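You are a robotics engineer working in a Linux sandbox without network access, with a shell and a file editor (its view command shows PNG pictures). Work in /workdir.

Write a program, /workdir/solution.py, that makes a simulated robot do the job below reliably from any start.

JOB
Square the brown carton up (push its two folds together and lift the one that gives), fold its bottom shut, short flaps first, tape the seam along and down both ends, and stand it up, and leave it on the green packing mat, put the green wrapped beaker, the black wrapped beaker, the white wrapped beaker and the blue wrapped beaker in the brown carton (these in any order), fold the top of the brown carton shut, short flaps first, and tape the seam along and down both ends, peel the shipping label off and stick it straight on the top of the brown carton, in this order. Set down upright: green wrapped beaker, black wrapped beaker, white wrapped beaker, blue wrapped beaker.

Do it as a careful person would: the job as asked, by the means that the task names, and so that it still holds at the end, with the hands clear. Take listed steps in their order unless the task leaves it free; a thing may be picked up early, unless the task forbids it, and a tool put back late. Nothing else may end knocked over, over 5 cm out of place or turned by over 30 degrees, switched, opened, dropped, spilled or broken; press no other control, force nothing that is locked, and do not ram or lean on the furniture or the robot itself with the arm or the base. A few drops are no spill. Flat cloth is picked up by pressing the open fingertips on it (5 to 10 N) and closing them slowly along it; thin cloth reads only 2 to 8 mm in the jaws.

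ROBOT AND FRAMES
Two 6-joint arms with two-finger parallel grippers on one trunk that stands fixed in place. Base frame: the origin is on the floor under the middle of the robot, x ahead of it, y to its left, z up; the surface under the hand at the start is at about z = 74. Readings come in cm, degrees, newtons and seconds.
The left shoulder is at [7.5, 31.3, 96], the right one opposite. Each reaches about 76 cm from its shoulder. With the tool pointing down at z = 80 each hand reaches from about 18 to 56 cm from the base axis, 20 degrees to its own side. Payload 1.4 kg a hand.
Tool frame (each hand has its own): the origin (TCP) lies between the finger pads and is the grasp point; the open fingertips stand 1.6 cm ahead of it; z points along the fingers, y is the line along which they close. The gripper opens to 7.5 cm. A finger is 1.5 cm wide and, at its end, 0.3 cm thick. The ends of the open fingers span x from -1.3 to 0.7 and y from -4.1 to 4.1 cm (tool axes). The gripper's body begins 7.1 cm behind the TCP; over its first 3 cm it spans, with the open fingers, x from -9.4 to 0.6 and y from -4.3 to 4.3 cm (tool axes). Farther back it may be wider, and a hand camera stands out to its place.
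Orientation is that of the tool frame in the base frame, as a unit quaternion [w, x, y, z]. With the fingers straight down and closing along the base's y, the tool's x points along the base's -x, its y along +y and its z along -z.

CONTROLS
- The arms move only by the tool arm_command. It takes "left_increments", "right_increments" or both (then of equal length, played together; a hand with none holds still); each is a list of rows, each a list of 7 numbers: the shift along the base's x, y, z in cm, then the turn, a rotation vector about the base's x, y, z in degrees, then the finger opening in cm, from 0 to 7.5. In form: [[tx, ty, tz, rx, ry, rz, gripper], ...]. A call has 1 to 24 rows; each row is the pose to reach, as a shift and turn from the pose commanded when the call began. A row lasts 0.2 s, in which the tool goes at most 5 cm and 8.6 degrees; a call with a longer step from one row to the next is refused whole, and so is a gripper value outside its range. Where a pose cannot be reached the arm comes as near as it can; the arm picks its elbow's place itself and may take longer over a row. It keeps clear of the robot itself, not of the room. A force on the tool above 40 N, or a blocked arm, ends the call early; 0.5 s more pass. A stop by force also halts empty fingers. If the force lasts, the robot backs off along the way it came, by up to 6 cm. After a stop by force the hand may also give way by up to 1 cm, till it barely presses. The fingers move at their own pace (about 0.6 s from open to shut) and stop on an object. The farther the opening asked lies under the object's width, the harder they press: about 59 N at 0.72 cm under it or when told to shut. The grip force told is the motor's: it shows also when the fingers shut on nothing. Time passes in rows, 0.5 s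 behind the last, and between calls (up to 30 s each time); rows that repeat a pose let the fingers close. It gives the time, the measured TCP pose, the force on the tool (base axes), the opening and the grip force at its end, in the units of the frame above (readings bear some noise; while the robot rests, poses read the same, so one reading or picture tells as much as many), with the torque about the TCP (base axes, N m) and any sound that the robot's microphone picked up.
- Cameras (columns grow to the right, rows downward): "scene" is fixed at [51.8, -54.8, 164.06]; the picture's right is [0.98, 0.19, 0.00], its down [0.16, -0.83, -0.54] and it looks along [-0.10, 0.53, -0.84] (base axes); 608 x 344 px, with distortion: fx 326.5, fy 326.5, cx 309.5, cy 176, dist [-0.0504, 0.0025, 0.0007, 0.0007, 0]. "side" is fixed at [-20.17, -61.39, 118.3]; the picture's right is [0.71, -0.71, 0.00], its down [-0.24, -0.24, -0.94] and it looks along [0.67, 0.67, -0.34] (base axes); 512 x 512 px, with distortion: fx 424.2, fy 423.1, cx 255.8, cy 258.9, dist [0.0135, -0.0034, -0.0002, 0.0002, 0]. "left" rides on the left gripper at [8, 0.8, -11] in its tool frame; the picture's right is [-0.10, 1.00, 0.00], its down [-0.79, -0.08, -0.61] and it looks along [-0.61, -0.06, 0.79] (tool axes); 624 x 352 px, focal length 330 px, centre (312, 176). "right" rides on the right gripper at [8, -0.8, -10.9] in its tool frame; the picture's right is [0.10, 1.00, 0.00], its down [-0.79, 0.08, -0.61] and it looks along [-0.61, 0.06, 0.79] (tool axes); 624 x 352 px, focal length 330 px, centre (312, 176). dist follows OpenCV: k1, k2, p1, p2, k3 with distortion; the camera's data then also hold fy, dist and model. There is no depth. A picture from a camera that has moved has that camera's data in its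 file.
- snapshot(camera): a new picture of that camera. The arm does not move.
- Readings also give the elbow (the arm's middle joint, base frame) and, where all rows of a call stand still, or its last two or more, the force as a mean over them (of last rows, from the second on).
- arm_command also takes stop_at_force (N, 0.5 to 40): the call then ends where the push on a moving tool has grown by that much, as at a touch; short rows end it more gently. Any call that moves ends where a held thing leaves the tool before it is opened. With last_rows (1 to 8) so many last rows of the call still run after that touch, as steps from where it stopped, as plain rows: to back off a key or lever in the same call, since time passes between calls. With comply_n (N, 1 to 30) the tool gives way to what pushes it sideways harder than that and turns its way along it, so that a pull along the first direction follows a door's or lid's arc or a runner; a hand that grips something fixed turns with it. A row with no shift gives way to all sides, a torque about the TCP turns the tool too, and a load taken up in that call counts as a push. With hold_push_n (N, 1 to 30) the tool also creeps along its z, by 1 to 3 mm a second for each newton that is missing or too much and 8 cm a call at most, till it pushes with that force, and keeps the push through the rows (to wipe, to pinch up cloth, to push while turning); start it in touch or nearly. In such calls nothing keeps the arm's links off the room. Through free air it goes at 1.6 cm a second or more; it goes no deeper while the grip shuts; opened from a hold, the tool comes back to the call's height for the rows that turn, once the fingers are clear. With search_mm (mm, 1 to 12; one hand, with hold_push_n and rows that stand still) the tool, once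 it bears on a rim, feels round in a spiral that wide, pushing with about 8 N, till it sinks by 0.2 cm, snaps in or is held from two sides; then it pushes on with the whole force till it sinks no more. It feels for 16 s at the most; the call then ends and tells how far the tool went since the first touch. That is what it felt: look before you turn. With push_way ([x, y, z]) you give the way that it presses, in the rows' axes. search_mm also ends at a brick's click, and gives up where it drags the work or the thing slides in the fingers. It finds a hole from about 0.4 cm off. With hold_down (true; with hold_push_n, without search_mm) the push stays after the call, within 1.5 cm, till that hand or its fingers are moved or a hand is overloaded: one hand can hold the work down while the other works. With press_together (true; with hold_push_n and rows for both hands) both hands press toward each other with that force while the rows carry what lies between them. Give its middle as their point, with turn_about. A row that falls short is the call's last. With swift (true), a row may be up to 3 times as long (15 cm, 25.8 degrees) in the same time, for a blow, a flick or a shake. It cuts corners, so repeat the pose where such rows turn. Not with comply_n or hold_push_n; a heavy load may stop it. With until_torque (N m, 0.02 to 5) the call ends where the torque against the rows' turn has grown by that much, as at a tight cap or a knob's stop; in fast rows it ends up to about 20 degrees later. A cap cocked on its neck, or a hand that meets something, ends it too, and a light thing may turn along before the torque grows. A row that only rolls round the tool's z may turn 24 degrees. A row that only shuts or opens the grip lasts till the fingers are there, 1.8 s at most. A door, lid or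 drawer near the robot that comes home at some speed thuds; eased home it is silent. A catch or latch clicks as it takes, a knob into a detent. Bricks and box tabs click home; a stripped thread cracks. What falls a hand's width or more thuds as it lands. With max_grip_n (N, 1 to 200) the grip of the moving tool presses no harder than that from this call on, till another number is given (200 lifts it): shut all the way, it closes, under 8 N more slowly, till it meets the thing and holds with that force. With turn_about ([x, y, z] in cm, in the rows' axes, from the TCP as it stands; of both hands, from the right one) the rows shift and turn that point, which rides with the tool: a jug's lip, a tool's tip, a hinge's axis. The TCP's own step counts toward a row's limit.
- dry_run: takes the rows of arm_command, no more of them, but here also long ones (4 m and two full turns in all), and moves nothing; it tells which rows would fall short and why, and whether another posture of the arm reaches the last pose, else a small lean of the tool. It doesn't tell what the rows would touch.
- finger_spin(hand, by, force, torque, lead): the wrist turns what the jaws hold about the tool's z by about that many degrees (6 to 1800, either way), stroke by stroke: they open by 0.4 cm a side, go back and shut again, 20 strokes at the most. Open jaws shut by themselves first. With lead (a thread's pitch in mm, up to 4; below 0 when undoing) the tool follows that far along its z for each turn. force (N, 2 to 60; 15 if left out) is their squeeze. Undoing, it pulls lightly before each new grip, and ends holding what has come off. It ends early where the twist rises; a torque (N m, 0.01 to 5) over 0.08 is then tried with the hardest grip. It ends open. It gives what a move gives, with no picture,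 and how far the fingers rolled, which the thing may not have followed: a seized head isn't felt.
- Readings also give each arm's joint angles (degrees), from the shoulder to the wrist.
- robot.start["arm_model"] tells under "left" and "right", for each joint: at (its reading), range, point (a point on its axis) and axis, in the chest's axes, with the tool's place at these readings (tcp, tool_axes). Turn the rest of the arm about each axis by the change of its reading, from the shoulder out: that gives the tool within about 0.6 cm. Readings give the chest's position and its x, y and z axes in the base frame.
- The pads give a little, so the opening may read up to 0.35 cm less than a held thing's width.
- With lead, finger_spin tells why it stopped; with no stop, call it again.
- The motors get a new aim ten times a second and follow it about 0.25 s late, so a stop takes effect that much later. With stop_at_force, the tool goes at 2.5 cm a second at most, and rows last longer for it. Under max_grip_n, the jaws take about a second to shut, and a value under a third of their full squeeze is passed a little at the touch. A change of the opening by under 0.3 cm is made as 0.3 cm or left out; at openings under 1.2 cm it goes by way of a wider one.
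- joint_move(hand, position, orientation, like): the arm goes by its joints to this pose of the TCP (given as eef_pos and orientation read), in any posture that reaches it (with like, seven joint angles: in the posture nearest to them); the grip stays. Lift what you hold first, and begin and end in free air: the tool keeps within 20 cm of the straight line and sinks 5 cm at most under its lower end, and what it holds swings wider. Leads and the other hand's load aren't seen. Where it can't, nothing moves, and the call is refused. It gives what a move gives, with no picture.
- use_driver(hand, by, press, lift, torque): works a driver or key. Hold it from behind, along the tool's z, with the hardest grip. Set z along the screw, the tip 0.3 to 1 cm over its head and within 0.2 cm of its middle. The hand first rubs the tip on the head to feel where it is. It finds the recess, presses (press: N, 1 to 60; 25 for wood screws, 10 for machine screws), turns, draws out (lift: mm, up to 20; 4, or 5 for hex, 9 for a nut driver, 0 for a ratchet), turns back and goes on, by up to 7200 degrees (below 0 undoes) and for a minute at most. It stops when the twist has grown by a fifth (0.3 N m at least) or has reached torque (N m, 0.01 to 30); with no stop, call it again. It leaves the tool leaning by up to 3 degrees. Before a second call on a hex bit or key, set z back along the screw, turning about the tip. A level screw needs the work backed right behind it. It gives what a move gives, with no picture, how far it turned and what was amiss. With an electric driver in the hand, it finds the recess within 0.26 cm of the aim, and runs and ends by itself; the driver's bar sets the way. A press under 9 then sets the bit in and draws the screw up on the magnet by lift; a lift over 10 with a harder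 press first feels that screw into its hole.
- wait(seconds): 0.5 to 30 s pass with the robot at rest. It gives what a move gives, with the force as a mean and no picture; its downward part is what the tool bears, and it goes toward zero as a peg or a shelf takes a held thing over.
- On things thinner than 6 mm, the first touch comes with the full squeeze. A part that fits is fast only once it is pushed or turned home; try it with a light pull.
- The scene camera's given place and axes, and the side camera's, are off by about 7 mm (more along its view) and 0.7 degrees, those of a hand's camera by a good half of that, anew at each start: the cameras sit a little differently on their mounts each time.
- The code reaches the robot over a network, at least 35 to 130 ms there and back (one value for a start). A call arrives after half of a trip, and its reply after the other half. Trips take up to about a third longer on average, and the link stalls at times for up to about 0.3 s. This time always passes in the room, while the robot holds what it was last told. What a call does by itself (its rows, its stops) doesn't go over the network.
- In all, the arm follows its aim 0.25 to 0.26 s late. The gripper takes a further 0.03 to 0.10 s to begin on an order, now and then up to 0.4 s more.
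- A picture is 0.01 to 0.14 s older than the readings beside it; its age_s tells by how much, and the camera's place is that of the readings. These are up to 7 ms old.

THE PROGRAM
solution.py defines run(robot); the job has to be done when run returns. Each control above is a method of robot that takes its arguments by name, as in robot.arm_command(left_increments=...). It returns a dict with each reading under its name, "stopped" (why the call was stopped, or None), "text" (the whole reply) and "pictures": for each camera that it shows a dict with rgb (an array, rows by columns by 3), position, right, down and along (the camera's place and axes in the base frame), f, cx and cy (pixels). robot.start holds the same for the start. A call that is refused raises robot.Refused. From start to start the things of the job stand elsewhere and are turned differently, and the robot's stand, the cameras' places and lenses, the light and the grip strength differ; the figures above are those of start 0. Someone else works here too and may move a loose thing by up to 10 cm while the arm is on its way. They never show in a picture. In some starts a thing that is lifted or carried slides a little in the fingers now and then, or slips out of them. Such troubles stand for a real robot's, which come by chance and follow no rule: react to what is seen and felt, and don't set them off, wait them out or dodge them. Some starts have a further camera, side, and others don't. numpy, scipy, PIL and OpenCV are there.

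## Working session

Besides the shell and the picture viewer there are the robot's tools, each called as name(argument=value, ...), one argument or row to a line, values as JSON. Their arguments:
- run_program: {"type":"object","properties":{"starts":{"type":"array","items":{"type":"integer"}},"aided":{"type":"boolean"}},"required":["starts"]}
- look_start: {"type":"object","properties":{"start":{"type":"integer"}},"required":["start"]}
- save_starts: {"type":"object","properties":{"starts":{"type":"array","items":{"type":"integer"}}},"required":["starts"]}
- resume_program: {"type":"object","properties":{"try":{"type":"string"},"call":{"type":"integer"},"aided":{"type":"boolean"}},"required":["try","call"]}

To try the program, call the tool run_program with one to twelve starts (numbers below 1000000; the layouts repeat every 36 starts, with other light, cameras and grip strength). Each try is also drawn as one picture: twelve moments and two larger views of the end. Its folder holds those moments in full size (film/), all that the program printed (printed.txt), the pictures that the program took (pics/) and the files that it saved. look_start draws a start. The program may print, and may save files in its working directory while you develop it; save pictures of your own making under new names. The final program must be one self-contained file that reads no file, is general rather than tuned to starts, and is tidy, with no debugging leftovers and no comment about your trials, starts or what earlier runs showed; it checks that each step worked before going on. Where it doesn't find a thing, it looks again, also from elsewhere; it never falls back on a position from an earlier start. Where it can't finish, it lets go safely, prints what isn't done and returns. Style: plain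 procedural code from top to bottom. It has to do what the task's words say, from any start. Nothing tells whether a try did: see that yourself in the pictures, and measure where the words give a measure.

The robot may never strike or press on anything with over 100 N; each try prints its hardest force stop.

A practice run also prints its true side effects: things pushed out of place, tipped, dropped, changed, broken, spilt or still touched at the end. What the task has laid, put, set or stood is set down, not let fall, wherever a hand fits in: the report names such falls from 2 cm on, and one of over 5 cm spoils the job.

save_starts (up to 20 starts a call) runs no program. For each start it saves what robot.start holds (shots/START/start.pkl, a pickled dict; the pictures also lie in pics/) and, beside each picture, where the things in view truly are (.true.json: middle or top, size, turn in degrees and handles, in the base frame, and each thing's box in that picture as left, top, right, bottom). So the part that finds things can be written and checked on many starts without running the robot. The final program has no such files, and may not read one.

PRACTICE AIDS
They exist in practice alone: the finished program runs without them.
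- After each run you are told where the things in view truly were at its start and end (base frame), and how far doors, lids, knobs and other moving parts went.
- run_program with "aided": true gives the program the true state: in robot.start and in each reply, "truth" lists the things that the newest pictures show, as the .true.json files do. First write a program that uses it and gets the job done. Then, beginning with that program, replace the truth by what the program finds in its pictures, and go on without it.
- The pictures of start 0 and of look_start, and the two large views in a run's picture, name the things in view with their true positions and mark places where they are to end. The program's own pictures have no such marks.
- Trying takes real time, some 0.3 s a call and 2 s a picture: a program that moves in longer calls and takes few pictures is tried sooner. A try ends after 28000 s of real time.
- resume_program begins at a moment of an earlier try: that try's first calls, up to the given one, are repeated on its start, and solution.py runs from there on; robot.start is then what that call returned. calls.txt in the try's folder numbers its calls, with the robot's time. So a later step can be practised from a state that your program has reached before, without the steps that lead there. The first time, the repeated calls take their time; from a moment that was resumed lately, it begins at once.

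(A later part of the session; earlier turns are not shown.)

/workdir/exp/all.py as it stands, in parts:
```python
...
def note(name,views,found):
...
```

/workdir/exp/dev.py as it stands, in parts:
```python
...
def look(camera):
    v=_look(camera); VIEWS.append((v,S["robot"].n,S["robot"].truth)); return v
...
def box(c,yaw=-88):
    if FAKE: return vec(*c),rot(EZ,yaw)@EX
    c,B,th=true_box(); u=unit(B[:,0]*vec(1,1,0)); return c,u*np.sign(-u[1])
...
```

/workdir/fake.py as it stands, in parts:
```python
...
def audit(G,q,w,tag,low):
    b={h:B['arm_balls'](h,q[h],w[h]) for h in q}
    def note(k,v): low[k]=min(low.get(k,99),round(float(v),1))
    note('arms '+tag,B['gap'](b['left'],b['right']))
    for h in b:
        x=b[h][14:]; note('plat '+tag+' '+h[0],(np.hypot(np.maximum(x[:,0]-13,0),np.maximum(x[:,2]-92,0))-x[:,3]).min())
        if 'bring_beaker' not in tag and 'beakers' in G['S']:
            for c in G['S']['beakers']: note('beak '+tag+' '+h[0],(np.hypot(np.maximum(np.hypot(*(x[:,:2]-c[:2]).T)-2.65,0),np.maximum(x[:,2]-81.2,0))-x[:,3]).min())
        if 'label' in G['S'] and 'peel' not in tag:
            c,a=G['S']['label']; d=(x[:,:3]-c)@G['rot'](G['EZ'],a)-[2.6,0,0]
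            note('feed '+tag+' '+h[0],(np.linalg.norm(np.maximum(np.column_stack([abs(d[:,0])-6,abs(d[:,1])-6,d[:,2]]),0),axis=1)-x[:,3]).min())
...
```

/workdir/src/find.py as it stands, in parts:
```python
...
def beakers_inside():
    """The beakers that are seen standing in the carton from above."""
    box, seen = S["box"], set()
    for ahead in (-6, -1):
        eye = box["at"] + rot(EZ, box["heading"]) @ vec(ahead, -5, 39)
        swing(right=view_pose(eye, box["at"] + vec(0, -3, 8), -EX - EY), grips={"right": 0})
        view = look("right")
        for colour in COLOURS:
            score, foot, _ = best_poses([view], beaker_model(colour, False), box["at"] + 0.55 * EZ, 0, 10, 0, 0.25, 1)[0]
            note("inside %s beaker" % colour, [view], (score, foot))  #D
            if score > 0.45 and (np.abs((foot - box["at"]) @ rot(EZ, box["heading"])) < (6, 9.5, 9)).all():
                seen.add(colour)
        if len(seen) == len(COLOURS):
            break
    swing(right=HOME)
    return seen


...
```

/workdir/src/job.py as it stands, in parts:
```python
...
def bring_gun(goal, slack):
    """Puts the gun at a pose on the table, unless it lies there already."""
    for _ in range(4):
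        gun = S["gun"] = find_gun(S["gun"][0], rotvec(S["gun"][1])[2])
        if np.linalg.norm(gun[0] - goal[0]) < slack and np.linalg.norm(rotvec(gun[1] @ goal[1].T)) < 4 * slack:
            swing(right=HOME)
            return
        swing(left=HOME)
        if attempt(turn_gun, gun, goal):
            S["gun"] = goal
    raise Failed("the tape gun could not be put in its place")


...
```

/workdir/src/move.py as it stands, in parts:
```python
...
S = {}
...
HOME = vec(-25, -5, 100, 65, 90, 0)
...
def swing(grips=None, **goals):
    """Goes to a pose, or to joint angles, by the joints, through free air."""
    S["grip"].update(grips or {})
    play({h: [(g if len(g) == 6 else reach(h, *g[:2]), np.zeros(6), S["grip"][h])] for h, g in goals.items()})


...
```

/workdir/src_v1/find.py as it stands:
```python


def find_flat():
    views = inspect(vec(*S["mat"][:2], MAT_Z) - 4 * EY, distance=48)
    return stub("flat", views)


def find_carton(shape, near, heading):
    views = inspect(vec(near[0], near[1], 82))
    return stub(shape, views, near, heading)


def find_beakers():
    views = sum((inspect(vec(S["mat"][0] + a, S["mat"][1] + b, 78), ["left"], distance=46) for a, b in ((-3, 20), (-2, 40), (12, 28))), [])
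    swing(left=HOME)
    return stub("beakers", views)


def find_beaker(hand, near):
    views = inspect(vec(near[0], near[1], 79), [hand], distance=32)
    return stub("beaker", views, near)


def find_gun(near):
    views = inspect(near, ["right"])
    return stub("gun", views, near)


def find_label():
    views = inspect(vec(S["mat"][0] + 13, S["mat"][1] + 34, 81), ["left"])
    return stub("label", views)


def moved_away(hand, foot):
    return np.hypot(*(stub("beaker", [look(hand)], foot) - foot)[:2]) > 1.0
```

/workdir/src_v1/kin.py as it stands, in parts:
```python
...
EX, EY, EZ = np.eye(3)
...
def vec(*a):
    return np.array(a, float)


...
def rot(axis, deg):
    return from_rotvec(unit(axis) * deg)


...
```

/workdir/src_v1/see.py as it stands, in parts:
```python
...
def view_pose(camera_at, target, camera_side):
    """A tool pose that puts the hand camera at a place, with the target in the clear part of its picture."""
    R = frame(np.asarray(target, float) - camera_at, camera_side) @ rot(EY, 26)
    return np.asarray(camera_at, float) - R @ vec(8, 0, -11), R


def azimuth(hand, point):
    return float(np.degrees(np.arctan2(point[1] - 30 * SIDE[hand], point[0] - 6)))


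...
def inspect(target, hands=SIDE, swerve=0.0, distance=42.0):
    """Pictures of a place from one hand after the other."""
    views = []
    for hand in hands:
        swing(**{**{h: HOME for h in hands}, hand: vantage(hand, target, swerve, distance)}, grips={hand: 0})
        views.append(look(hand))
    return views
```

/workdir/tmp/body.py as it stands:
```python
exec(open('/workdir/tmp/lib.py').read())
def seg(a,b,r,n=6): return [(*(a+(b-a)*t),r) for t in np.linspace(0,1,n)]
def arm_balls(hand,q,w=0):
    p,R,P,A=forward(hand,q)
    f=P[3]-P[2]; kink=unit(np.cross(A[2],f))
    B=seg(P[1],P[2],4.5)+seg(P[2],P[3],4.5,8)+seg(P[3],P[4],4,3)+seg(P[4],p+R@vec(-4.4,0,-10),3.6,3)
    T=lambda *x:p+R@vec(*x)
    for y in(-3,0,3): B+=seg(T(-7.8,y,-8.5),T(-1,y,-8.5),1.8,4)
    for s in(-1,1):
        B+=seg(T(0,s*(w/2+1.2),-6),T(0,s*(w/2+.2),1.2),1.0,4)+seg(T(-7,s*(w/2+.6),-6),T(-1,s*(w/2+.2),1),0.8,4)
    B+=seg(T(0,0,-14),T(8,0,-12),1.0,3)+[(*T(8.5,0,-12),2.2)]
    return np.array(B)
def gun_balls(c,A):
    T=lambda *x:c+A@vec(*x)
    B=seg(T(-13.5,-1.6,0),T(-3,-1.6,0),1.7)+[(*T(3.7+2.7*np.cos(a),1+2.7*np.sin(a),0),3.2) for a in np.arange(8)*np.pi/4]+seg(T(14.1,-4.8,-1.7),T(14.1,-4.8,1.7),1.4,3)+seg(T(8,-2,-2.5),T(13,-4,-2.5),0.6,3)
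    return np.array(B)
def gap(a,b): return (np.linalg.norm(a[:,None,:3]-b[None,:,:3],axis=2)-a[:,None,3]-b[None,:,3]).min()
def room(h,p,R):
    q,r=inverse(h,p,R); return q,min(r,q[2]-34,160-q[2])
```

```bash
cd /workdir && python3 - <<'E'
def sub(f,a,b):
    s=open(f).read(); assert a in s,(f,a); open(f,'w').write(s.replace(a,b))
sub('src/find.py','''    for ahead in (-6, -1):
        eye = box["at"] + rot(EZ, box["heading"]) @ vec(ahead, -5, 39)
        swing(right=view_pose(eye, box["at"] + vec(0, -3, 8), -EX - EY), grips={"right": 0})
        view = look("right")
''','''    for way in (-82, -70, -94):
        view = inspect(box["at"] + vec(0, -4, 10), ["left"], box["heading"] + way - azimuth("left", box["at"]), 38)[0]
''')
sub('src/find.py','''            break
    swing(right=HOME)
    return seen''','''            break
    swing(left=HOME)
    return seen''')
sub('src/find.py','''    box, seen = S["box"], set()
''','''    box, seen = S["box"], set()
    swing(right=HOME)
''')
E
python3 mk.py exp/all.py; (AUDIT=1.2 python3 fake.py 1 20 > tmp/a0.txt 2>&1 &  AUDIT=1.2 python3 fake.py 26 4 > tmp/a1.txt 2>&1; wait); cat tmp/a0.txt tmp/a1.txt | cut -c1-900 | sed 's/[0-9]* calls.*inside/../' | cut -c1-600
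```

```text
FAILED UFuncTypeError(<ufunc 'subtract'>, (dtype('float64'), dtype('<U2'), None)) [('look_round', 1669), ('fg', 2084), ('inspect', 528), ('swing', 321), ('play', 239)]
1 [42.5 -5. ] 2 calls; leant: {}
    {}
FAILED UFuncTypeError(<ufunc 'subtract'>, (dtype('float64'), dtype('<U2'), None)) [('look_round', 1669), ('fg', 2084), ('inspect', 528), ('swing', 321), ('play', 239)]
20 [ 42.5 -25. ] 2 calls; leant: {}
    {}
FAILED UFuncTypeError(<ufunc 'subtract'>, (dtype('float64'), dtype('<U2'), None)) [('look_round', 1669), ('fg', 2084), ('inspect', 528), ('swing', 321), ('play', 239)]
26 [ 37.5 -15. ] 2 calls; leant: {}
    {}
FAILED UFuncTypeError(<ufunc 'subtract'>, (dtype('float64'), dtype('<U2'), None)) [('look_round', 1669), ('fg', 2084), ('inspect', 528), ('swing', 321), ('play', 239)]
4 [ 52.5 -20. ] 2 calls; leant: {}
    {}
```

```bash
cd /workdir && sed -i "s/for c in G\['S'\]\['beakers'\]:/for c in G['S']['beakers'].values():/; s/if 'bring_beaker' not in tag and/if 'bring_beaker' not in tag and 'seat_b' not in tag and/" fake.py; (AUDIT=1.2 python3 fake.py 1 20 > tmp/a0.txt 2>&1 &  AUDIT=1.2 python3 fake.py 26 4 > tmp/a1.txt 2>&1; wait); cat tmp/a0.txt tmp/a1.txt | grep -v calls | cut -c1-700; grep -o "beakers_inside[^,]*" tmp/a?.txt; wc -l solution.py
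```

```text
    {'beak square_up/push_folds l': 0.9, 'beak square_up/push_folds/over_fold l': 0.1}
    {'plat tape_top/seal/shut_and_tape/tape_seam r': 0.9}
    {'plat fill/move_beaker/bring_beaker l': 0.8, 'plat tape_top/seal/shut_and_tape/tape_seam r': -0.2}
    {}
tmp/a0.txt:beakers_inside/inspect l': 5
tmp/a1.txt:beakers_inside/inspect l': 9
2101 solution.py
```

run_program(
  starts=[2,4,6,15,20,26,9,29],
  aided=true,
)

```text
start 2: the program ran to its end; ended at 1276 s after 561 calls; force stops 0; side effects: none; picture: runs/088_start2/film.png
truly, at the start (base frame, cm): brown carton middle [39.8, -20.9, 74.4], turned 30.0 degrees; green packing mat top [42.5, -20.0, 74.2], turned -90.0 degrees; green wrapped beaker middle [29.1, 5.2, 77.6], turned -40.0 degrees; brown carton inside top [42.0, -24.8, 82.1], turned 30.0 degrees; black wrapped beaker middle [41.7, 30.4, 77.6], turned -3.0 degrees; white wrapped beaker middle [47.3, 7.6, 77.6], turned -52.0 degrees; blue wrapped beaker middle [31.8, 24.9, 77.6], turned -65.0 degrees; shipping label middle [60.7, 10.4, 81.5], turned -77.0 degrees; brown carton left top flap middle [32.5, -15.3, 75.0], turned to 0.0 degrees (shut 90.0, open 0.0); brown carton front top flap middle [35.4, -13.2, 74.4], turned to 0.1 degrees (shut 90.0, open 0.0); brown carton left wall middle [36.7, -22.7, 75.0], turned to 2.0 degrees (shut 90.0, open 0.0); brown carton left bottom flap middle [40.9, -30.1, 75.0], turned to 0.0 degrees (shut 90.0, open 0.0); brown carton back top flap middle [48.4, -5.8, 75.3], turned to 0.0 degrees (shut 90.0, open 0.0); brown carton front bottom flap middle [44.2, -28.7, 74.4], turned to 0.0 degrees (shut 90.0, open 0.0); brown carton back wall middle [52.8, -13.5, 75.3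], turned to 178.0 degrees (shut 90.0, open 0.0); brown carton right top flap middle [51.7, -4.4, 74.6], turned to 0.0 degrees (shut 90.0, open 0.0)
truly, at the end (base frame, cm): brown carton middle [50.0, -16.3, 79.4], turned -92.0 degrees; green packing mat top [42.5, -20.0, 74.2], turned -90.0 degrees; green wrapped beaker middle [45.0, -23.2, 78.5], turned -59.0 degrees; brown carton inside top [42.3, -16.0, 75.0], turned -92.0 degrees; black wrapped beaker middle [38.2, -16.4, 78.2], turned -91.0 degrees; white wrapped beaker middle [38.0, -23.2, 78.5], turned -111.0 degrees; blue wrapped beaker middle [45.3, -16.7, 78.2], turned -125.0 degrees; shipping label middle [60.7, 10.4, 81.5], turned -77.0 degrees; brown carton right top flap middle [41.9, -27.5, 87.9], turned to 0.1 degrees (shut 90.0, open 0.0); brown carton right wall middle [41.8, -27.5, 79.4], turned to 87.4 degrees (shut 90.0, open 0.0); red tape gun middle [44.2, -46.9, 77.0], turned 49.0 degrees; brown carton back top flap middle [34.7, -16.4, 88.3], turned to 1.3 degrees (shut 90.0, open 0.0); brown carton right bottom flap middle [41.8, -23.7, 74.8], turned to 89.9 degrees (shut 90.0, open 0.0); brown carton back wall middle [34.6, -16.4, 79.4], turned to 92.6 degrees (shut 90.0, open 0.0); brown carton front top flap middle [49.9, -16.3, 88.3], turned to 1.1 degrees (shut 90.0, open 0.0); brown carton back bottom flap middle [38.4, -16.5, 74.4], turned to 90.2 degrees (shut 90.0, open 0.0)
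truly, parts that move: brown carton left top flap turns from 90 (shut) to 0 (open) degrees: 0 at the start, 0 to 0.4 on the way, 0.3 at the end; brown carton front top flap turns from 90 (shut) to 0 (open) degrees: 0.1 at the start, -0.7 to 5.2 on the way, 1.1 at the end; brown carton left wall turns from 90 (shut) to 0 (open) degrees: 2 at the start, 2 to 92.6 on the way, 87.4 at the end; brown carton left bottom flap turns from 90 (shut) to 0 (open) degrees: 0 at the start, 0 to 145.4 on the way, 89.9 at the end; brown carton back top flap turns from 90 (shut) to 0 (open) degrees: 0 at the start, 0 to 2 on the way, 1.3 at the end; brown carton front bottom flap turns from 90 (shut) to 0 (open) degrees: 0 at the start, -1.3 to 90.3 on the way, 90.2 at the end; brown carton back wall turns from 90 (shut) to 0 (open) degrees: 178 at the start, 45 to 178 on the way, 92.6 at the end; brown carton right top flap turns from 90 (shut) to 0 (open) degrees: 0 at the start, -0.1 to 0.1 on the way, 0.1 at the end

start 4: the program ran to its end; ended at 1199 s after 561 calls; force stops 0; side effects: none; picture: runs/088_start4/film.png
truly, at the start (base frame, cm): brown carton middle [54.8, -16.4, 74.4], turned -94.0 degrees; green packing mat top [52.5, -20.0, 74.2], turned -90.0 degrees; green wrapped beaker middle [37.1, 3.9, 77.7], turned -51.0 degrees; brown carton inside top [50.4, -16.0, 82.0], turned -94.0 degrees; black wrapped beaker middle [42.7, 23.9, 77.6], turned 112.0 degrees; white wrapped beaker middle [47.4, 8.2, 77.6], turned 161.0 degrees; blue wrapped beaker middle [56.5, 12.5, 77.6], turned 42.0 degrees; shipping label middle [68.7, 16.4, 81.5], turned -54.0 degrees; brown carton left bottom flap middle [46.6, -12.2, 75.0], turned to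 0.0 degrees (shut 90.0, open 0.0); brown carton front bottom flap middle [46.0, -15.7, 74.4], turned to 0.0 degrees (shut 90.0, open 0.0); brown carton back bottom flap middle [44.9, -30.6, 75.3], turned to 0.0 degrees (shut 90.0, open 0.0); brown carton left wall middle [55.1, -12.8, 75.0], turned to 2.0 degrees (shut 90.0, open 0.0); brown carton right bottom flap middle [45.0, -34.2, 74.6], turned to -0.0 degrees (shut 90.0, open 0.0)
truly, at the end (base frame, cm): brown carton middle [52.5, -20.9, 79.4], turned -92.0 degrees; green packing mat top [52.5, -20.0, 74.2], turned -90.0 degrees; brown carton inside top [44.8, -20.7, 75.0], turned -92.0 degrees; black wrapped beaker middle [48.3, -21.6, 78.2], turned 64.0 degrees; white wrapped beaker middle [48.6, -28.4, 78.5], turned 126.0 degrees; blue wrapped beaker middle [41.6, -28.7, 78.5], turned 3.0 degrees; shipping label middle [68.7, 16.4, 81.5], turned -54.0 degrees; brown carton right top flap middle [44.5, -32.2, 87.9], turned to -0.0 degrees (shut 90.0, open 0.0); brown carton back top flap middle [37.2, -21.0, 88.3], turned to 1.2 degrees (shut 90.0, open 0.0); brown carton right wall middle [44.5, -32.2, 79.4], turned to 88.0 degrees (shut 90.0, open 0.0); red tape gun middle [45.8, -49.1, 77.0], turned 50.0 degrees; brown carton back wall middle [37.1, -21.0, 79.4], turned to 92.0 degrees (shut 90.0, open 0.0); brown carton front top flap middle [52.4, -20.9, 88.3], turned to 0.9 degrees (shut 90.0, open 0.0); brown carton right bottom flap middle [44.5, -28.3, 74.8], turned to 89.8 degrees (shut 90.0, open 0.0); brown carton back bottom flap middle [40.9, -21.1, 74.4], turned to 90.0 degrees (shut 90.0, open 0.0); brown carton left top flap middle [45.1, -9.8, 87.9], turned to -0.0 degrees (shut 90.0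, open 0.0)
truly, parts that move: brown carton left bottom flap turns from 90 (shut) to 0 (open) degrees: 0 at the start, 0 to 144 on the way, 89.8 at the end; brown carton front bottom flap turns from 90 (shut) to 0 (open) degrees: 0 at the start, -2.2 to 90.3 on the way, 90.1 at the end; brown carton back bottom flap turns from 90 (shut) to 0 (open) degrees: 0 at the start, -1.8 to 90.3 on the way, 90 at the end; brown carton left wall turns from 90 (shut) to 0 (open) degrees: 2 at the start, 2 to 92.5 on the way, 88 at the end; brown carton right bottom flap turns from 90 (shut) to 0 (open) degrees: -0 at the start, -0 to 142.6 on the way, 89.8 at the end; brown carton right wall turns from 90 (shut) to 0 (open) degrees: 2 at the start, 2 to 135 on the way, 88 at the end; brown carton back wall turns from 90 (shut) to 0 (open) degrees: 178 at the start, 45 to 178 on the way, 92 at the end; brown carton right top flap turns from 90 (shut) to 0 (open) degrees: -0 at the start, -0 to -0 on the way, -0 at the end

start 6: the program ran to its end; ended at 1180 s after 553 calls; force stops 0; side effects: none; picture: runs/088_start6/film.png
truly, at the start (base frame, cm): brown carton middle [52.3, -4.0, 74.4], turned -106.0 degrees; green packing mat top [47.5, -10.0, 74.2], turned -90.0 degrees; green wrapped beaker middle [37.5, 19.4, 77.6], turned -106.0 degrees; brown carton inside top [48.0, -2.8, 82.0], turned -106.0 degrees; black wrapped beaker middle [34.5, 35.3, 77.6], turned -174.0 degrees; white wrapped beaker middle [36.4, 27.1, 77.6], turned 94.0 degrees; blue wrapped beaker middle [31.3, 0.5, 77.7], turned 20.0 degrees; shipping label middle [55.4, 23.6, 81.5], turned -58.0 degrees; brown carton back bottom flap middle [39.7, -16.1, 75.3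], turned to 0.0 degrees (shut 90.0, open 0.0); brown carton right bottom flap middle [39.2, -19.6, 74.6], turned to -0.0 degrees (shut 90.0, open 0.0); brown carton front bottom flap middle [43.7, -1.6, 74.4], turned to 0.0 degrees (shut 90.0, open 0.0); brown carton left bottom flap middle [45.1, 1.7, 75.0], turned to 0.0 degrees (shut 90.0, open 0.0); label feeder middle [57.6, 24.9, 77.7], turned -58.0 degrees; brown carton back wall middle [48.3, -18.4, 75.3], turned to 178.0 degrees (shut 90.0, open 0.0); brown carton left wall middle [53.2, -0.6, 75.0], turned to 2.0 degrees (shut 90.0, open 0.0); brown carton back top flap middle [56.9, -20.8, 75.3], turned to 0.0 degrees (shut 90.0, open 0.0)
truly, at the end (base frame, cm): brown carton middle [50.9, -16.9, 79.4], turned -90.0 degrees; green packing mat top [47.5, -10.0, 74.2], turned -90.0 degrees; green wrapped beaker middle [46.5, -23.8, 78.5], turned -129.0 degrees; brown carton inside top [43.3, -16.9, 75.0], turned -90.0 degrees; black wrapped beaker middle [39.6, -16.9, 78.2], turned 94.0 degrees; white wrapped beaker middle [39.4, -23.8, 78.5], turned 53.0 degrees; blue wrapped beaker middle [46.8, -17.0, 78.2], turned 20.0 degrees; shipping label middle [55.4, 23.6, 81.5], turned -58.0 degrees; brown carton right top flap middle [43.3, -28.3, 87.9], turned to -0.0 degrees (shut 90.0, open 0.0); brown carton back top flap middle [35.7, -17.3, 88.3], turned to 1.3 degrees (shut 90.0, open 0.0); red tape gun middle [44.2, -43.0, 76.9], turned 55.0 degrees; brown carton right wall middle [43.3, -28.3, 79.4], turned to 88.5 degrees (shut 90.0, open 0.0); brown carton back wall middle [35.6, -17.3, 79.4], turned to 91.5 degrees (shut 90.0, open 0.0); brown carton front top flap middle [50.9, -16.9, 88.3],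 turned to 1.1 degrees (shut 90.0, open 0.0); brown carton right bottom flap middle [43.2, -24.5, 74.8], turned to 89.9 degrees (shut 90.0, open 0.0); brown carton back bottom flap middle [39.4, -17.3, 74.4], turned to 90.2 degrees (shut 90.0, open 0.0)
truly, parts that move: brown carton back bottom flap turns from 90 (shut) to 0 (open) degrees: 0 at the start, 0 to 90.3 on the way, 90.2 at the end; brown carton right bottom flap turns from 90 (shut) to 0 (open) degrees: -0 at the start, -0 to 143.5 on the way, 89.9 at the end; brown carton front bottom flap turns from 90 (shut) to 0 (open) degrees: 0 at the start, 0 to 90.3 on the way, 90.2 at the end; brown carton left bottom flap turns from 90 (shut) to 0 (open) degrees: 0 at the start, 0 to 144.3 on the way, 89.9 at the end; brown carton back wall turns from 90 (shut) to 0 (open) degrees: 178 at the start, 45 to 178 on the way, 91.5 at the end; brown carton left wall turns from 90 (shut) to 0 (open) degrees: 2 at the start, 2 to 92.5 on the way, 88.5 at the end; brown carton back top flap turns from 90 (shut) to 0 (open) degrees: 0 at the start, -0.2 to 1.4 on the way, 1.3 at the end; brown carton left top flap turns from 90 (shut) to 0 (open) degrees: 0 at the start, 0 to 0 on the way, -0 at the end

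start 15: the program ran to its end; ended at 470 s after 252 calls; force stops 0; side effects: none; picture: runs/088_start15/film.png
truly, at the start (base frame, cm): brown carton middle [33.1, -16.3, 74.4], turned -76.0 degrees; green packing mat top [37.5, -15.0, 74.2], turned -90.0 degrees; green wrapped beaker middle [22.7, 11.3, 77.6], turned 46.0 degrees; brown carton inside top [28.8, -17.4, 82.0], turned -76.0 degrees; black wrapped beaker middle [36.6, 28.3, 77.6], turned -66.0 degrees; white wrapped beaker middle [24.6, 32.4, 77.6], turned -39.0 degrees; blue wrapped beaker middle [32.0, 16.4, 77.6], turned 97.0 degrees; shipping label middle [46.4, 17.0, 81.5], turned -100.0 degrees; brown carton left wall middle [32.3, -12.9, 75.0], turned to 2.0 degrees (shut 90.0, open 0.0); brown carton left bottom flap middle [24.0, -15.0, 75.0], turned to 0.0 degrees (shut 90.0, open 0.0); brown carton left top flap middle [40.5, -10.9, 75.0], turned to 0.0 degrees (shut 90.0, open 0.0); brown carton front bottom flap middle [24.5, -18.5, 74.4], turned to 0.0 degrees (shut 90.0, open 0.0); brown carton front top flap middle [41.7, -14.2, 74.4], turned to 0.0 degrees (shut 90.0, open 0.0); brown carton back wall middle [36.7, -30.9, 75.3], turned to 178.0 degrees (shut 90.0, open 0.0); brown carton back bottom flap middle [28.1, -33.0, 75.3], turned to 0.0 degrees (shut 90.0, open 0.0); brown carton back top flap middle [45.3, -28.7, 75.3], turned to 0.0 degrees (shut 90.0, open 0.0)
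truly, at the end (base frame, cm): brown carton middle [33.1, -16.3, 74.4], turned -76.0 degrees; green packing mat top [37.5, -15.0, 74.2], turned -90.0 degrees; green wrapped beaker middle [46.0, 31.2, 77.6], turned 126.0 degrees; brown carton inside top [28.8, -17.4, 82.0], turned -76.0 degrees; black wrapped beaker middle [36.6, 28.3, 77.6], turned -66.0 degrees; white wrapped beaker middle [24.6, 32.4, 77.6], turned -39.0 degrees; blue wrapped beaker middle [31.3, 18.8, 77.6], turned 101.0 degrees; shipping label middle [46.4, 17.0, 81.5], turned -100.0 degrees; brown carton back bottom flap middle [28.1, -33.0, 75.3], turned to 0.0 degrees (shut 90.0, open 0.0); brown carton back wall middle [36.7, -30.9, 75.3], turned to 178.0 degrees (shut 90.0, open 0.0); red tape gun middle [44.3, -49.2, 76.9], turned 11.0 degrees; brown carton back top flap middle [45.3, -28.7, 75.3], turned to 0.0 degrees (shut 90.0, open 0.0); brown carton front bottom flap middle [24.5, -18.5, 74.4], turned to 0.0 degrees (shut 90.0, open 0.0); brown carton left bottom flap middle [24.0, -15.0, 75.0], turned to 0.0 degrees (shut 90.0, open 0.0); brown carton left wall middle [32.3, -12.9, 75.0], turned to 2.0 degrees (shut 90.0, open 0.0); label feeder middle [48.9, 16.5, 77.7], turned -100.0 degrees
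truly, parts that move: brown carton left wall turns from 90 (shut) to 0 (open) degrees: 2 at the start, 2 to 2 on the way, 2 at the end; brown carton left bottom flap turns from 90 (shut) to 0 (open) degrees: 0 at the start, 0 to 0 on the way, 0 at the end; brown carton left top flap turns from 90 (shut) to 0 (open) degrees: 0 at the start, 0 to 0 on the way, 0 at the end; brown carton front bottom flap turns from 90 (shut) to 0 (open) degrees: 0 at the start, 0 to 0 on the way, 0 at the end; brown carton front top flap turns from 90 (shut) to 0 (open) degrees: 0 at the start, 0 to 0 on the way, 0 at the end; brown carton back wall turns from 90 (shut) to 0 (open) degrees: 178 at the start, 178 to 178 on the way, 178 at the end; brown carton back bottom flap turns from 90 (shut) to 0 (open) degrees: 0 at the start, 0 to 0 on the way, 0 at the end; brown carton back top flap turns from 90 (shut) to 0 (open) degrees: 0 at the start, 0 to 0 on the way, 0 at the end

start 20: the program ran to its end; ended at 1134 s after 517 calls; force stops 0; side effects: none; picture: runs/088_start20/film.png
truly, at the start (base frame, cm): brown carton middle [42.8, -21.3, 74.4], turned -68.0 degrees; green packing mat top [42.5, -25.0, 74.2], turned -90.0 degrees; green wrapped beaker middle [31.8, 5.5, 77.6], turned 164.0 degrees; brown carton inside top [38.7, -23.0, 82.0], turned -68.0 degrees; black wrapped beaker middle [29.2, 15.1, 77.6], turned 10.0 degrees; white wrapped beaker middle [41.5, 1.9, 77.6], turned -13.0 degrees; blue wrapped beaker middle [39.8, 16.6, 77.6], turned -140.0 degrees; shipping label middle [52.7, 12.2, 81.5], turned -93.0 degrees; brown carton left bottom flap middle [33.6, -21.3, 75.0], turned to 0.0 degrees (shut 90.0, open 0.0); brown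 carton front bottom flap middle [34.6, -24.7, 74.4], turned to 0.0 degrees (shut 90.0, open 0.0); brown carton left wall middle [41.5, -18.1, 75.0], turned to 2.0 degrees (shut 90.0, open 0.0); brown carton left top flap middle [49.3, -14.8, 75.0], turned to 0.0 degrees (shut 90.0, open 0.0); brown carton front top flap middle [51.0, -17.9, 74.4], turned to 0.0 degrees (shut 90.0, open 0.0); brown carton back bottom flap middle [40.3, -38.5, 75.3], turned to 0.0 degrees (shut 90.0, open 0.0); brown carton back wall middle [48.5, -35.2, 75.3], turned to 178.0 degrees (shut 90.0, open 0.0); brown carton right bottom flap middle [42.0, -41.6, 74.6], turned to -0.0 degrees (shut 90.0, open 0.0)
truly, at the end (base frame, cm): brown carton middle [50.1, -21.4, 79.4], turned -90.0 degrees; green packing mat top [42.5, -25.0, 74.2], turned -90.0 degrees; green wrapped beaker middle [45.6, -28.9, 78.5], turned 144.0 degrees; brown carton inside top [42.4, -21.3, 75.0], turned -90.0 degrees; black wrapped beaker middle [38.4, -28.8, 78.5], turned -88.0 degrees; white wrapped beaker middle [38.3, -21.5, 78.2], turned -49.0 degrees; blue wrapped beaker middle [45.2, -21.7, 78.2], turned 172.0 degrees; shipping label middle [52.7, 12.2, 81.5], turned -93.0 degrees; brown carton right top flap middle [42.3, -32.6, 87.9], turned to 0.0 degrees (shut 90.0, open 0.0); brown carton back top flap middle [34.8, -21.5, 88.3], turned to 1.3 degrees (shut 90.0, open 0.0); brown carton right wall middle [42.3, -32.6, 79.4], turned to 89.0 degrees (shut 90.0, open 0.0); brown carton back wall middle [34.7, -21.5, 79.4], turned to 91.0 degrees (shut 90.0, open 0.0); red tape gun middle [45.3, -52.2, 77.0], turned 43.0 degrees; brown carton front top flap middle [50.0, -21.4, 88.3], turned to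 1.0 degrees (shut 90.0, open 0.0); brown carton back bottom flap middle [38.5, -21.5, 74.4], turned to 90.0 degrees (shut 90.0, open 0.0); brown carton left top flap middle [42.4, -10.2, 87.9], turned to -0.0 degrees (shut 90.0, open 0.0)
truly, parts that move: brown carton left bottom flap turns from 90 (shut) to 0 (open) degrees: 0 at the start, 0 to 144.1 on the way, 89.9 at the end; brown carton front bottom flap turns from 90 (shut) to 0 (open) degrees: 0 at the start, -3.8 to 90.3 on the way, 90.2 at the end; brown carton left wall turns from 90 (shut) to 0 (open) degrees: 2 at the start, 2 to 92.5 on the way, 89 at the end; brown carton left top flap turns from 90 (shut) to 0 (open) degrees: 0 at the start, 0 to 0 on the way, -0 at the end; brown carton front top flap turns from 90 (shut) to 0 (open) degrees: 0 at the start, -0.8 to 3.1 on the way, 1 at the end; brown carton back bottom flap turns from 90 (shut) to 0 (open) degrees: 0 at the start, -3.7 to 90.3 on the way, 90 at the end; brown carton back wall turns from 90 (shut) to 0 (open) degrees: 178 at the start, 45 to 178 on the way, 91 at the end; brown carton right bottom flap turns from 90 (shut) to 0 (open) degrees: -0 at the start, -0 to 141.2 on the way, 89.9 at the end

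start 26: the program ran to its end; ended at 154 s after 81 calls; force stops 0; side effects: none; picture: runs/088_start26/film.png
truly, at the start (base frame, cm): brown carton middle [33.8, -5.5, 74.4], turned -20.0 degrees; green packing mat top [37.5, -15.0, 74.2], turned -90.0 degrees; green wrapped beaker middle [31.3, 27.0, 77.6], turned -22.0 degrees; brown carton inside top [32.3, -9.7, 82.0], turned -20.0 degrees; black wrapped beaker middle [22.4, 33.2, 77.6], turned 164.0 degrees; white wrapped beaker middle [35.1, 17.0, 77.6], turned -178.0 degrees; blue wrapped beaker middle [25.0, 12.9, 77.6], turned 27.0 degrees; shipping label middle [50.8, 20.2, 81.5], turned -74.0 degrees; brown carton left bottom flap middle [27.6, -12.3, 75.0], turned to 0.0 degrees (shut 90.0, open 0.0); brown carton left wall middle [30.5, -4.3, 75.0], turned to 2.0 degrees (shut 90.0, open 0.0); brown carton front bottom flap middle [30.8, -13.8, 74.4], turned to 0.0 degrees (shut 90.0, open 0.0); brown carton left top flap middle [33.4, 3.7, 75.0], turned to 0.0 degrees (shut 90.0, open 0.0); brown carton front top flap middle [36.8, 2.9, 74.4], turned to 0.0 degrees (shut 90.0, open 0.0); label feeder middle [53.2, 20.9, 77.7], turned -74.0 degrees; brown carton back bottom flap middle [44.9, -18.9, 75.3], turned to 0.0 degrees (shut 90.0, open 0.0); brown carton back wall middle [47.9, -10.6, 75.3], turned to 178.0 degrees (shut 90.0, open 0.0)
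truly, at the end (base frame, cm): brown carton middle [33.8, -5.5, 74.4], turned -20.0 degrees; green packing mat top [37.5, -15.0, 74.2], turned -90.0 degrees; green wrapped beaker middle [31.3, 27.0, 77.6], turned -22.0 degrees; brown carton inside top [32.3, -9.7, 82.0], turned -20.0 degrees; black wrapped beaker middle [22.4, 33.2, 77.6], turned 164.0 degrees; white wrapped beaker middle [35.1, 17.0, 77.6], turned -178.0 degrees; blue wrapped beaker middle [25.0, 12.9, 77.6], turned 27.0 degrees; shipping label middle [50.8, 20.2, 81.5], turned -74.0 degrees; red tape gun middle [42.4, -51.5, 76.9], turned 1.0 degrees; brown carton back bottom flap middle [44.9, -18.9, 75.3], turned to 0.0 degrees (shut 90.0, open 0.0); brown carton front bottom flap middle [30.8, -13.8, 74.4], turned to 0.0 degrees (shut 90.0, open 0.0); label feeder middle [53.2, 20.9, 77.7], turned -74.0 degrees; brown carton left bottom flap middle [27.6, -12.3, 75.0], turned to 0.0 degrees (shut 90.0, open 0.0); brown carton back wall middle [47.9, -10.6, 75.3], turned to 178.0 degrees (shut 90.0, open 0.0)
truly, parts that move: brown carton left bottom flap turns from 90 (shut) to 0 (open) degrees: 0 at the start, 0 to 0 on the way, 0 at the end; brown carton left wall turns from 90 (shut) to 0 (open) degrees: 2 at the start, 2 to 2 on the way, 2 at the end; brown carton front bottom flap turns from 90 (shut) to 0 (open) degrees: 0 at the start, 0 to 0 on the way, 0 at the end; brown carton left top flap turns from 90 (shut) to 0 (open) degrees: 0 at the start, 0 to 0 on the way, 0 at the end; brown carton front top flap turns from 90 (shut) to 0 (open) degrees: 0 at the start, 0 to 0 on the way, 0 at the end; brown carton back bottom flap turns from 90 (shut) to 0 (open) degrees: 0 at the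 start, 0 to 0 on the way, 0 at the end; brown carton back wall turns from 90 (shut) to 0 (open) degrees: 178 at the start, 178 to 178 on the way, 178 at the end; brown carton back top flap turns from 90 (shut) to 0 (open) degrees: 0 at the start, 0 to 0 on the way, 0 at the end

start 9: the program ran to its end; ended at 929 s after 413 calls; force stops 0; side effects: none; picture: runs/088_start9/film.png
truly, at the start (base frame, cm): brown carton middle [43.1, -10.0, 74.4], turned -110.0 degrees; green packing mat top [42.5, -10.0, 74.2], turned -90.0 degrees; green wrapped beaker middle [35.2, 23.1, 77.6], turned 169.0 degrees; brown carton inside top [39.0, -8.5, 82.0], turned -110.0 degrees; black wrapped beaker middle [43.5, 27.8, 77.6], turned -73.0 degrees; white wrapped beaker middle [49.6, 18.8, 77.6], turned -16.0 degrees; blue wrapped beaker middle [38.8, 38.7, 77.6], turned 112.0 degrees; shipping label middle [58.3, 26.2, 81.5], turned -85.0 degrees; brown carton front bottom flap middle [34.8, -7.0, 74.4], turned to 0.0 degrees (shut 90.0, open 0.0); brown carton left bottom flap middle [36.4, -3.8, 75.0], turned to 0.0 degrees (shut 90.0, open 0.0); brown carton back bottom flap middle [29.6, -21.0, 75.3], turned to 0.0 degrees (shut 90.0, open 0.0); brown carton left wall middle [44.4, -6.7, 75.0], turned to 2.0 degrees (shut 90.0, open 0.0); brown carton back wall middle [38.0, -24.1, 75.3], turned to 178.0 degrees (shut 90.0, open 0.0); brown carton right wall middle [36.7, -27.4, 74.6], turned to 2.0 degrees (shut 90.0, open 0.0); brown carton left top flap middle [52.3, -9.7, 75.0], turned to 0.0 degrees (shut 90.0, open 0.0); brown carton front top flap middle [51.5, -13.1, 74.4], turned to 0.0 degrees (shut 90.0, open 0.0)
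truly, at the end (base frame, cm): brown carton middle [40.0, -14.2, 86.8], turned -38.0 degrees; green packing mat top [42.5, -10.0, 74.2], turned -90.0 degrees; green wrapped beaker middle [35.2, 23.1, 77.6], turned 169.0 degrees; brown carton inside top [44.8, -8.2, 91.3], turned -38.0 degrees; black wrapped beaker middle [43.5, 27.8, 77.6], turned -73.0 degrees; white wrapped beaker middle [49.6, 18.8, 77.6], turned -16.0 degrees; blue wrapped beaker middle [38.8, 38.7, 77.6], turned 112.0 degrees; shipping label middle [58.3, 26.2, 81.5], turned -85.0 degrees; red tape gun middle [45.3, -43.8, 76.9], turned 57.0 degrees; brown carton front bottom flap middle [42.4, -11.2, 91.9], turned to 90.3 degrees (shut 90.0, open 0.0); brown carton right bottom flap middle [50.9, -12.9, 91.5], turned to 90.0 degrees (shut 90.0, open 0.0); brown carton right wall middle [53.8, -15.4, 86.8], turned to 87.5 degrees (shut 90.0, open 0.0); brown carton front top flap middle [40.1, -14.2, 78.0], turned to 1.1 degrees (shut 90.0, open 0.0); brown carton left bottom flap middle [39.2, -3.9, 91.5], turned to 90.0 degrees (shut 90.0, open 0.0); label feeder middle [60.9, 26.4, 77.7], turned -85.0 degrees; brown carton back bottom flap middle [47.7, -5.6, 91.9], turned to 90.0 degrees (shut 90.0, open 0.0)
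truly, parts that move: brown carton front bottom flap turns from 90 (shut) to 0 (open) degrees: 0 at the start, -1.5 to 90.3 on the way, 90.3 at the end; brown carton left bottom flap turns from 90 (shut) to 0 (open) degrees: 0 at the start, 0 to 144.2 on the way, 90 at the end; brown carton back bottom flap turns from 90 (shut) to 0 (open) degrees: 0 at the start, -1.4 to 90.3 on the way, 90 at the end; brown carton left wall turns from 90 (shut) to 0 (open) degrees: 2 at the start, 2 to 135 on the way, 87.5 at the end; brown carton back wall turns from 90 (shut) to 0 (open) degrees: 178 at the start, 45 to 178 on the way, 92.5 at the end; brown carton right wall turns from 90 (shut) to 0 (open) degrees: 2 at the start, 2 to 135 on the way, 87.5 at the end; brown carton left top flap turns from 90 (shut) to 0 (open) degrees: 0 at the start, 0 to 0 on the way, 0 at the end; brown carton front top flap turns from 90 (shut) to 0 (open) degrees: 0 at the start, -1.1 to 6.9 on the way, 1.1 at the end

start 29: the program ran to its end; ended at 151 s after 80 calls; force stops 0; side effects: none; picture: runs/088_start29/film.png
truly, at the start (base frame, cm): brown carton middle [36.3, -1.6, 74.4], turned -10.0 degrees; green packing mat top [37.5, -10.0, 74.2], turned -90.0 degrees; green wrapped beaker middle [61.3, 12.0, 77.6], turned 81.0 degrees; brown carton inside top [35.6, -6.0, 82.0], turned -10.0 degrees; black wrapped beaker middle [26.3, 23.2, 77.6], turned 99.0 degrees; white wrapped beaker middle [44.3, 25.6, 77.6], turned 150.0 degrees; blue wrapped beaker middle [28.1, 38.8, 77.6], turned 0.0 degrees; shipping label middle [53.9, 25.4, 81.5], turned -80.0 degrees; brown carton left bottom flap middle [31.4, -9.4, 75.0], turned to 0.0 degrees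 (shut 90.0, open 0.0); brown carton left wall middle [32.8, -1.1, 75.0], turned to 2.0 degrees (shut 90.0, open 0.0); brown carton front bottom flap middle [34.8, -10.4, 74.4], turned to 0.0 degrees (shut 90.0, open 0.0); brown carton left top flap middle [34.2, 7.3, 75.0], turned to 0.0 degrees (shut 90.0, open 0.0); brown carton front top flap middle [37.8, 7.1, 74.4], turned to 0.0 degrees (shut 90.0, open 0.0); brown carton back bottom flap middle [49.6, -12.9, 75.3], turned to 0.0 degrees (shut 90.0, open 0.0); brown carton back wall middle [51.1, -4.1, 75.3], turned to 178.0 degrees (shut 90.0, open 0.0); label feeder middle [56.5, 25.8, 77.7], turned -80.0 degrees
truly, at the end (base frame, cm): brown carton middle [36.3, -1.6, 74.4], turned -10.0 degrees; green packing mat top [37.5, -10.0, 74.2], turned -90.0 degrees; green wrapped beaker middle [61.3, 12.0, 77.6], turned 81.0 degrees; brown carton inside top [35.6, -6.0, 82.0], turned -10.0 degrees; black wrapped beaker middle [26.3, 23.2, 77.6], turned 99.0 degrees; white wrapped beaker middle [44.3, 25.6, 77.6], turned 150.0 degrees; blue wrapped beaker middle [28.1, 38.8, 77.6], turned 0.0 degrees; shipping label middle [53.9, 25.4, 81.5], turned -80.0 degrees; red tape gun middle [37.7, -44.4, 76.9], turned 3.0 degrees; label feeder middle [56.5, 25.8, 77.7], turned -80.0 degrees; brown carton front bottom flap middle [34.8, -10.4, 74.4], turned to 0.0 degrees (shut 90.0, open 0.0); brown carton left bottom flap middle [31.4, -9.4, 75.0], turned to 0.0 degrees (shut 90.0, open 0.0); brown carton back bottom flap middle [49.6, -12.9, 75.3], turned to 0.0 degrees (shut 90.0, open 0.0); brown carton left top flap middle [34.2, 7.3, 75.0], turned to 0.0 degrees (shut 90.0, open 0.0); brown carton right bottom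 flap middle [53.1, -13.1, 74.6], turned to -0.0 degrees (shut 90.0, open 0.0)
truly, parts that move: brown carton left bottom flap turns from 90 (shut) to 0 (open) degrees: 0 at the start, 0 to 0 on the way, 0 at the end; brown carton left wall turns from 90 (shut) to 0 (open) degrees: 2 at the start, 2 to 2 on the way, 2 at the end; brown carton front bottom flap turns from 90 (shut) to 0 (open) degrees: 0 at the start, 0 to 0 on the way, 0 at the end; brown carton left top flap turns from 90 (shut) to 0 (open) degrees: 0 at the start, 0 to 0 on the way, 0 at the end; brown carton front top flap turns from 90 (shut) to 0 (open) degrees: 0 at the start, 0 to 0 on the way, 0 at the end; brown carton back bottom flap turns from 90 (shut) to 0 (open) degrees: 0 at the start, 0 to 0 on the way, 0 at the end; brown carton back wall turns from 90 (shut) to 0 (open) degrees: 178 at the start, 178 to 178 on the way, 178 at the end; brown carton back top flap turns from 90 (shut) to 0 (open) degrees: 0 at the start, 0 to 0 on the way, 0 at the end
```

```bash
cd /workdir; cat > q.sh <<'E'
#!/bin/bash
# q.sh N [pattern] : filtered prints of run N
for d in runs/$1*; do echo "== $d"; grep -oE "${2:-(Hitch|FAILED|ALL DONE|tape \[|lean |span|straddle|short \[|flaps \[|in0|label q|off \[|calibrated|#[0-9]+ ).*}" $d/printed.txt | sed 's/  */ /g' | cut -c1-${3:-170} | tr '\n' ';'; echo; done
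E
chmod +x q.sh; ./q.sh 088; grep -v '^ *$' runs/088_start2/printed.txt | cut -c1-150 | head -50
```

```text
== runs/088_start15
calibrated {'left': 946, 'right': 1073} 0.39 [ 36.53 -12.72 0. ] [ 36.7 -14.99 -0.1 ];off [-0.8 0.01];Hitch: the white beaker is not to be seen as it should be;Hitch: the white beaker is not to be seen as it should be;#176 left SHORT: row 16 (row 16: joint 4 at its end (1 is at the shoulder); short by 1.1 cm and 2.0 degrees);Hitch: the white beaker is not to be seen as it should be;Hitch: the white beaker is not to be seen as it should be;FAILED Failed('the white beaker could not be moved') [('square_up', 1711), ('make_room', 1707), ('move_beaker', 1689)];
== runs/088_start2
calibrated {'left': 963, 'right': 944} 0.5 [ 42.25 -21.25 0. ] [ 42.41 -20.52 0.02];off [-0.09 -0.52];span 34.3;lean 70 82 [-12, -12, -12, -12];short [140, 139];flaps [85, 0, 0, 0];short [143, 138];flaps [90, 85, 0, 0];straddle -0.4;tape [1.0 1.0 0.8];lean 70 86 [-16, -16, -16, -16];lean 60 76 [-16, -16, -16, -16];Hitch: the green beaker has been moved;in0.78 in0.76 in0.27 in0.30 in0.84 in0.80 in0.39 in0.72 in0.73 in0.70 in0.18 in0.13 FAILED Failed('not seen standing in the carton: the white beaker') [('fill', 1843)];
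== runs/088_start20
calibrated {'left': 902, 'right': 932} 0.48 [ 42.83 -24.83 0. ] [ 42.62 -25.29 0.01];off [ 0.12 -0.29];span 34.0;lean 70 78 [-8, -8, -8, -8];short [138, 137];flaps [90, 90, 0, 0];straddle -0.3;tape [1.0 1.0 1.0];lean 70 82 [-12, -12, -12, -12];lean 70 82 [-12, -12, -12, -12];Hitch: the green beaker has been moved;Hitch: the blue beaker has been moved;in0.79 in0.54 in0.15 in0.09 in0.80 in0.50 in0.24 in0.49 in0.71 in0.50 in0.16 in0.10 FAILED Failed('not seen standing in the carton: the white beaker') [('fill', 1843)];
== runs/088_start26
calibrated {'left': 729, 'right': 716} 0.5 [ 37.5 -14.75 0. ] [ 38.57 -15.15 0.4 ];FAILED Failed('the black beaker is not to be seen standing') [('look_round', 1668), ('find_beakers', 1015)];
== runs/088_start29
calibrated {'left': 907, 'right': 861} 0.55 [ 37.75 -12.5 0. ] [ 37.64 -10.09 0.01];FAILED Failed('the black beaker is not to be seen standing') [('look_round', 1668), ('find_beakers', 1015)];
== runs/088_start4
calibrated {'left': 760, 'right': 840} 0.38 [ 50.46 -18.21 0. ] [ 53.26 -20.98 0.03];off [ 0.76 -0.98];span 33.9;lean 70 70 [0, 0, 0, 0];#168 stopped in row 8 (right hand): the held thing left the tool; the commanded pose is now the measured one;Hitch: the tape gun slipped out;short [136, 137];flaps [95, 90, 95, 0];straddle -0.1;tape [1.0 1.0 0.7];lean 70 72 [-2, -2, -2, -2];lean 70 74 [-4, -4, -4, -4];Hitch: the white beaker has been moved;in0.19 in0.53 in0.68 in0.12 in0.29 in0.60 in0.78 in0.24 in0.17 in0.52 in0.62 in0.15 FAILED Failed('not seen standing in the carton: the blue and the green beaker') [('fil;
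== runs/088_start6
calibrated {'left': 944, 'right': 802} 0.42 [47.7 -8.9 0. ] [47.14 -9.69 0.02];off [-0.36 0.31];#82 stopped in row 6 (left hand): the held thing left the tool; the commanded pose is now the measured one;Hitch: the blue beaker slipped out;span 34.0;lean 70 88 [-18, -18, -18, -18];short [141, 138];flaps [85, 90, 0, 0];straddle -0.5;tape [1.0 1.0 1.0];lean 70 90 [-20, -20, -20, -20];lean 60 82 [-22, -22, -22, -22];Hitch: the white beaker has been moved;Hitch: the white beaker is not to be seen as it should be;in0.79 in0.55 in0.23 in0.11 in0.83 in0.63 in0.32 in0.20 in0.70 in0.42 in0.21 in0.07 FAILED Failed('not seen standing in the carton: the blue and the white beaker') [('fil;
== runs/088_start9
calibrated {'left': 1033, 'right': 464} 0.35 [42. -8.5 0. ] [41.81 -9.7 -0.12];off [-0.69 0.3 ];span 34.3;lean 70 84 [-14, -14, -14, -14];short [141, 136];flaps [85, 85, 0, 0];straddle -0.4;tape [0.9 1.0 0.0];straddle -0.4;tape [1.0 1.0 0.2];straddle -0.4;tape [1.0 1.0 0.1];FAILED Failed('the tape does not hold the seam and both ends') [('tape_bottom', 1812), ('seal', 1795)];
calibrated {'left': 963, 'right': 944} 0.5 [ 42.25 -21.25   0.  ] [ 42.41 -20.52   0.02]
  flat[46.3 -17.7] h120 s0 q0.61 e[0.0 -0.5] dh0 th2 
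[s1 72] off [-0.09 -0.52]
  flat[46.0 -19.9] h89 s0 q0.57 e[-0.1 -0.5] dh0 th2 
  flat[46.0 -22.6] h37 s0 q0.61 e[-0.2 -0.6] dh0 th2 
  flat[45.0 -25.4] h-10 s0 q0.56 e[-0.2 -0.6] dh1 th2 
  flat[44.2 -24.1] h3 s0 q0.64 e[-0.1 -0.6] dh0 th2 
span 34.3
  lying[44.0 -14.6] h2 s-3 q0.47 e[-0.1 -0.6] dh-0 th93 
[s2 167] lean 70 82 [-12, -12, -12, -12]
  bottom open[42.9 -17.2] h4 s10 q0.41 e[-0.1 -0.6] dh-0 th79 
  bottom open[42.7 -17.2] h1 s3 q0.40 e[-0.2 -0.5] dh-1 th86 
short [140, 139]
  bottom half shut[43.0 -17.4] h1 s3 q0.43 e[-0.2 -0.6] dh0 th87 b=-1 f=-1 l=88 r=86
  flaps [85, 0, 0, 0]
short [143, 138]
  bottom half shut[43.0 -17.4] h1 s3 q0.42 e[-0.1 -0.5] dh-0 th88 b=-1 f=-1 l=88 r=86
  flaps [90, 85, 0, 0]
[s3 263]   bottom half shut[43.9 -13.5] h48 s3 q0.41 e[-0.0 -0.4] dh0 th88 b=-1 f=-1 l=88 r=86
straddle -0.4
#325:r #328:r #329:r #332:rrr #333:rrr #336:r #337:r #339:snap   bottom shut[43.7 -13.6] h50 s0 q0.44 e[-0.3 -0.5] dh-1 th87 
  tape [1.0 1.0 0.8]
[s4 360]   bottom shut[43.0 -17.2] h0 s0 q0.47 e[-0.2 -0.7] dh-1 th87 
lean 70 86 [-16, -16, -16, -16]
  on its side[42.5 -16.7] h0 s0 q0.50 e[-0.0 -0.4] dh0 th87 
lean 60 76 [-16, -16, -16, -16]
  top open[42.3 -16.8] h-1 s0 q0.44 e[0.1 -0.5] dh1 th87 
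[s5 405] Hitch: the green beaker has been moved
  top open[42.3 -16.8] h-1 s0 q0.43 e[0.0 -0.4] dh1 th87 
  top open[42.4 -16.9] h-1 s0 q0.42 e[0.1 -0.5] dh2 th87 
in0.78 in0.76 in0.27 in0.30 in0.84 in0.80 in0.39 in0.72 in0.73 in0.70 in0.18 in0.13 FAILED Failed('not seen standing in the carton: the white beaker')
```

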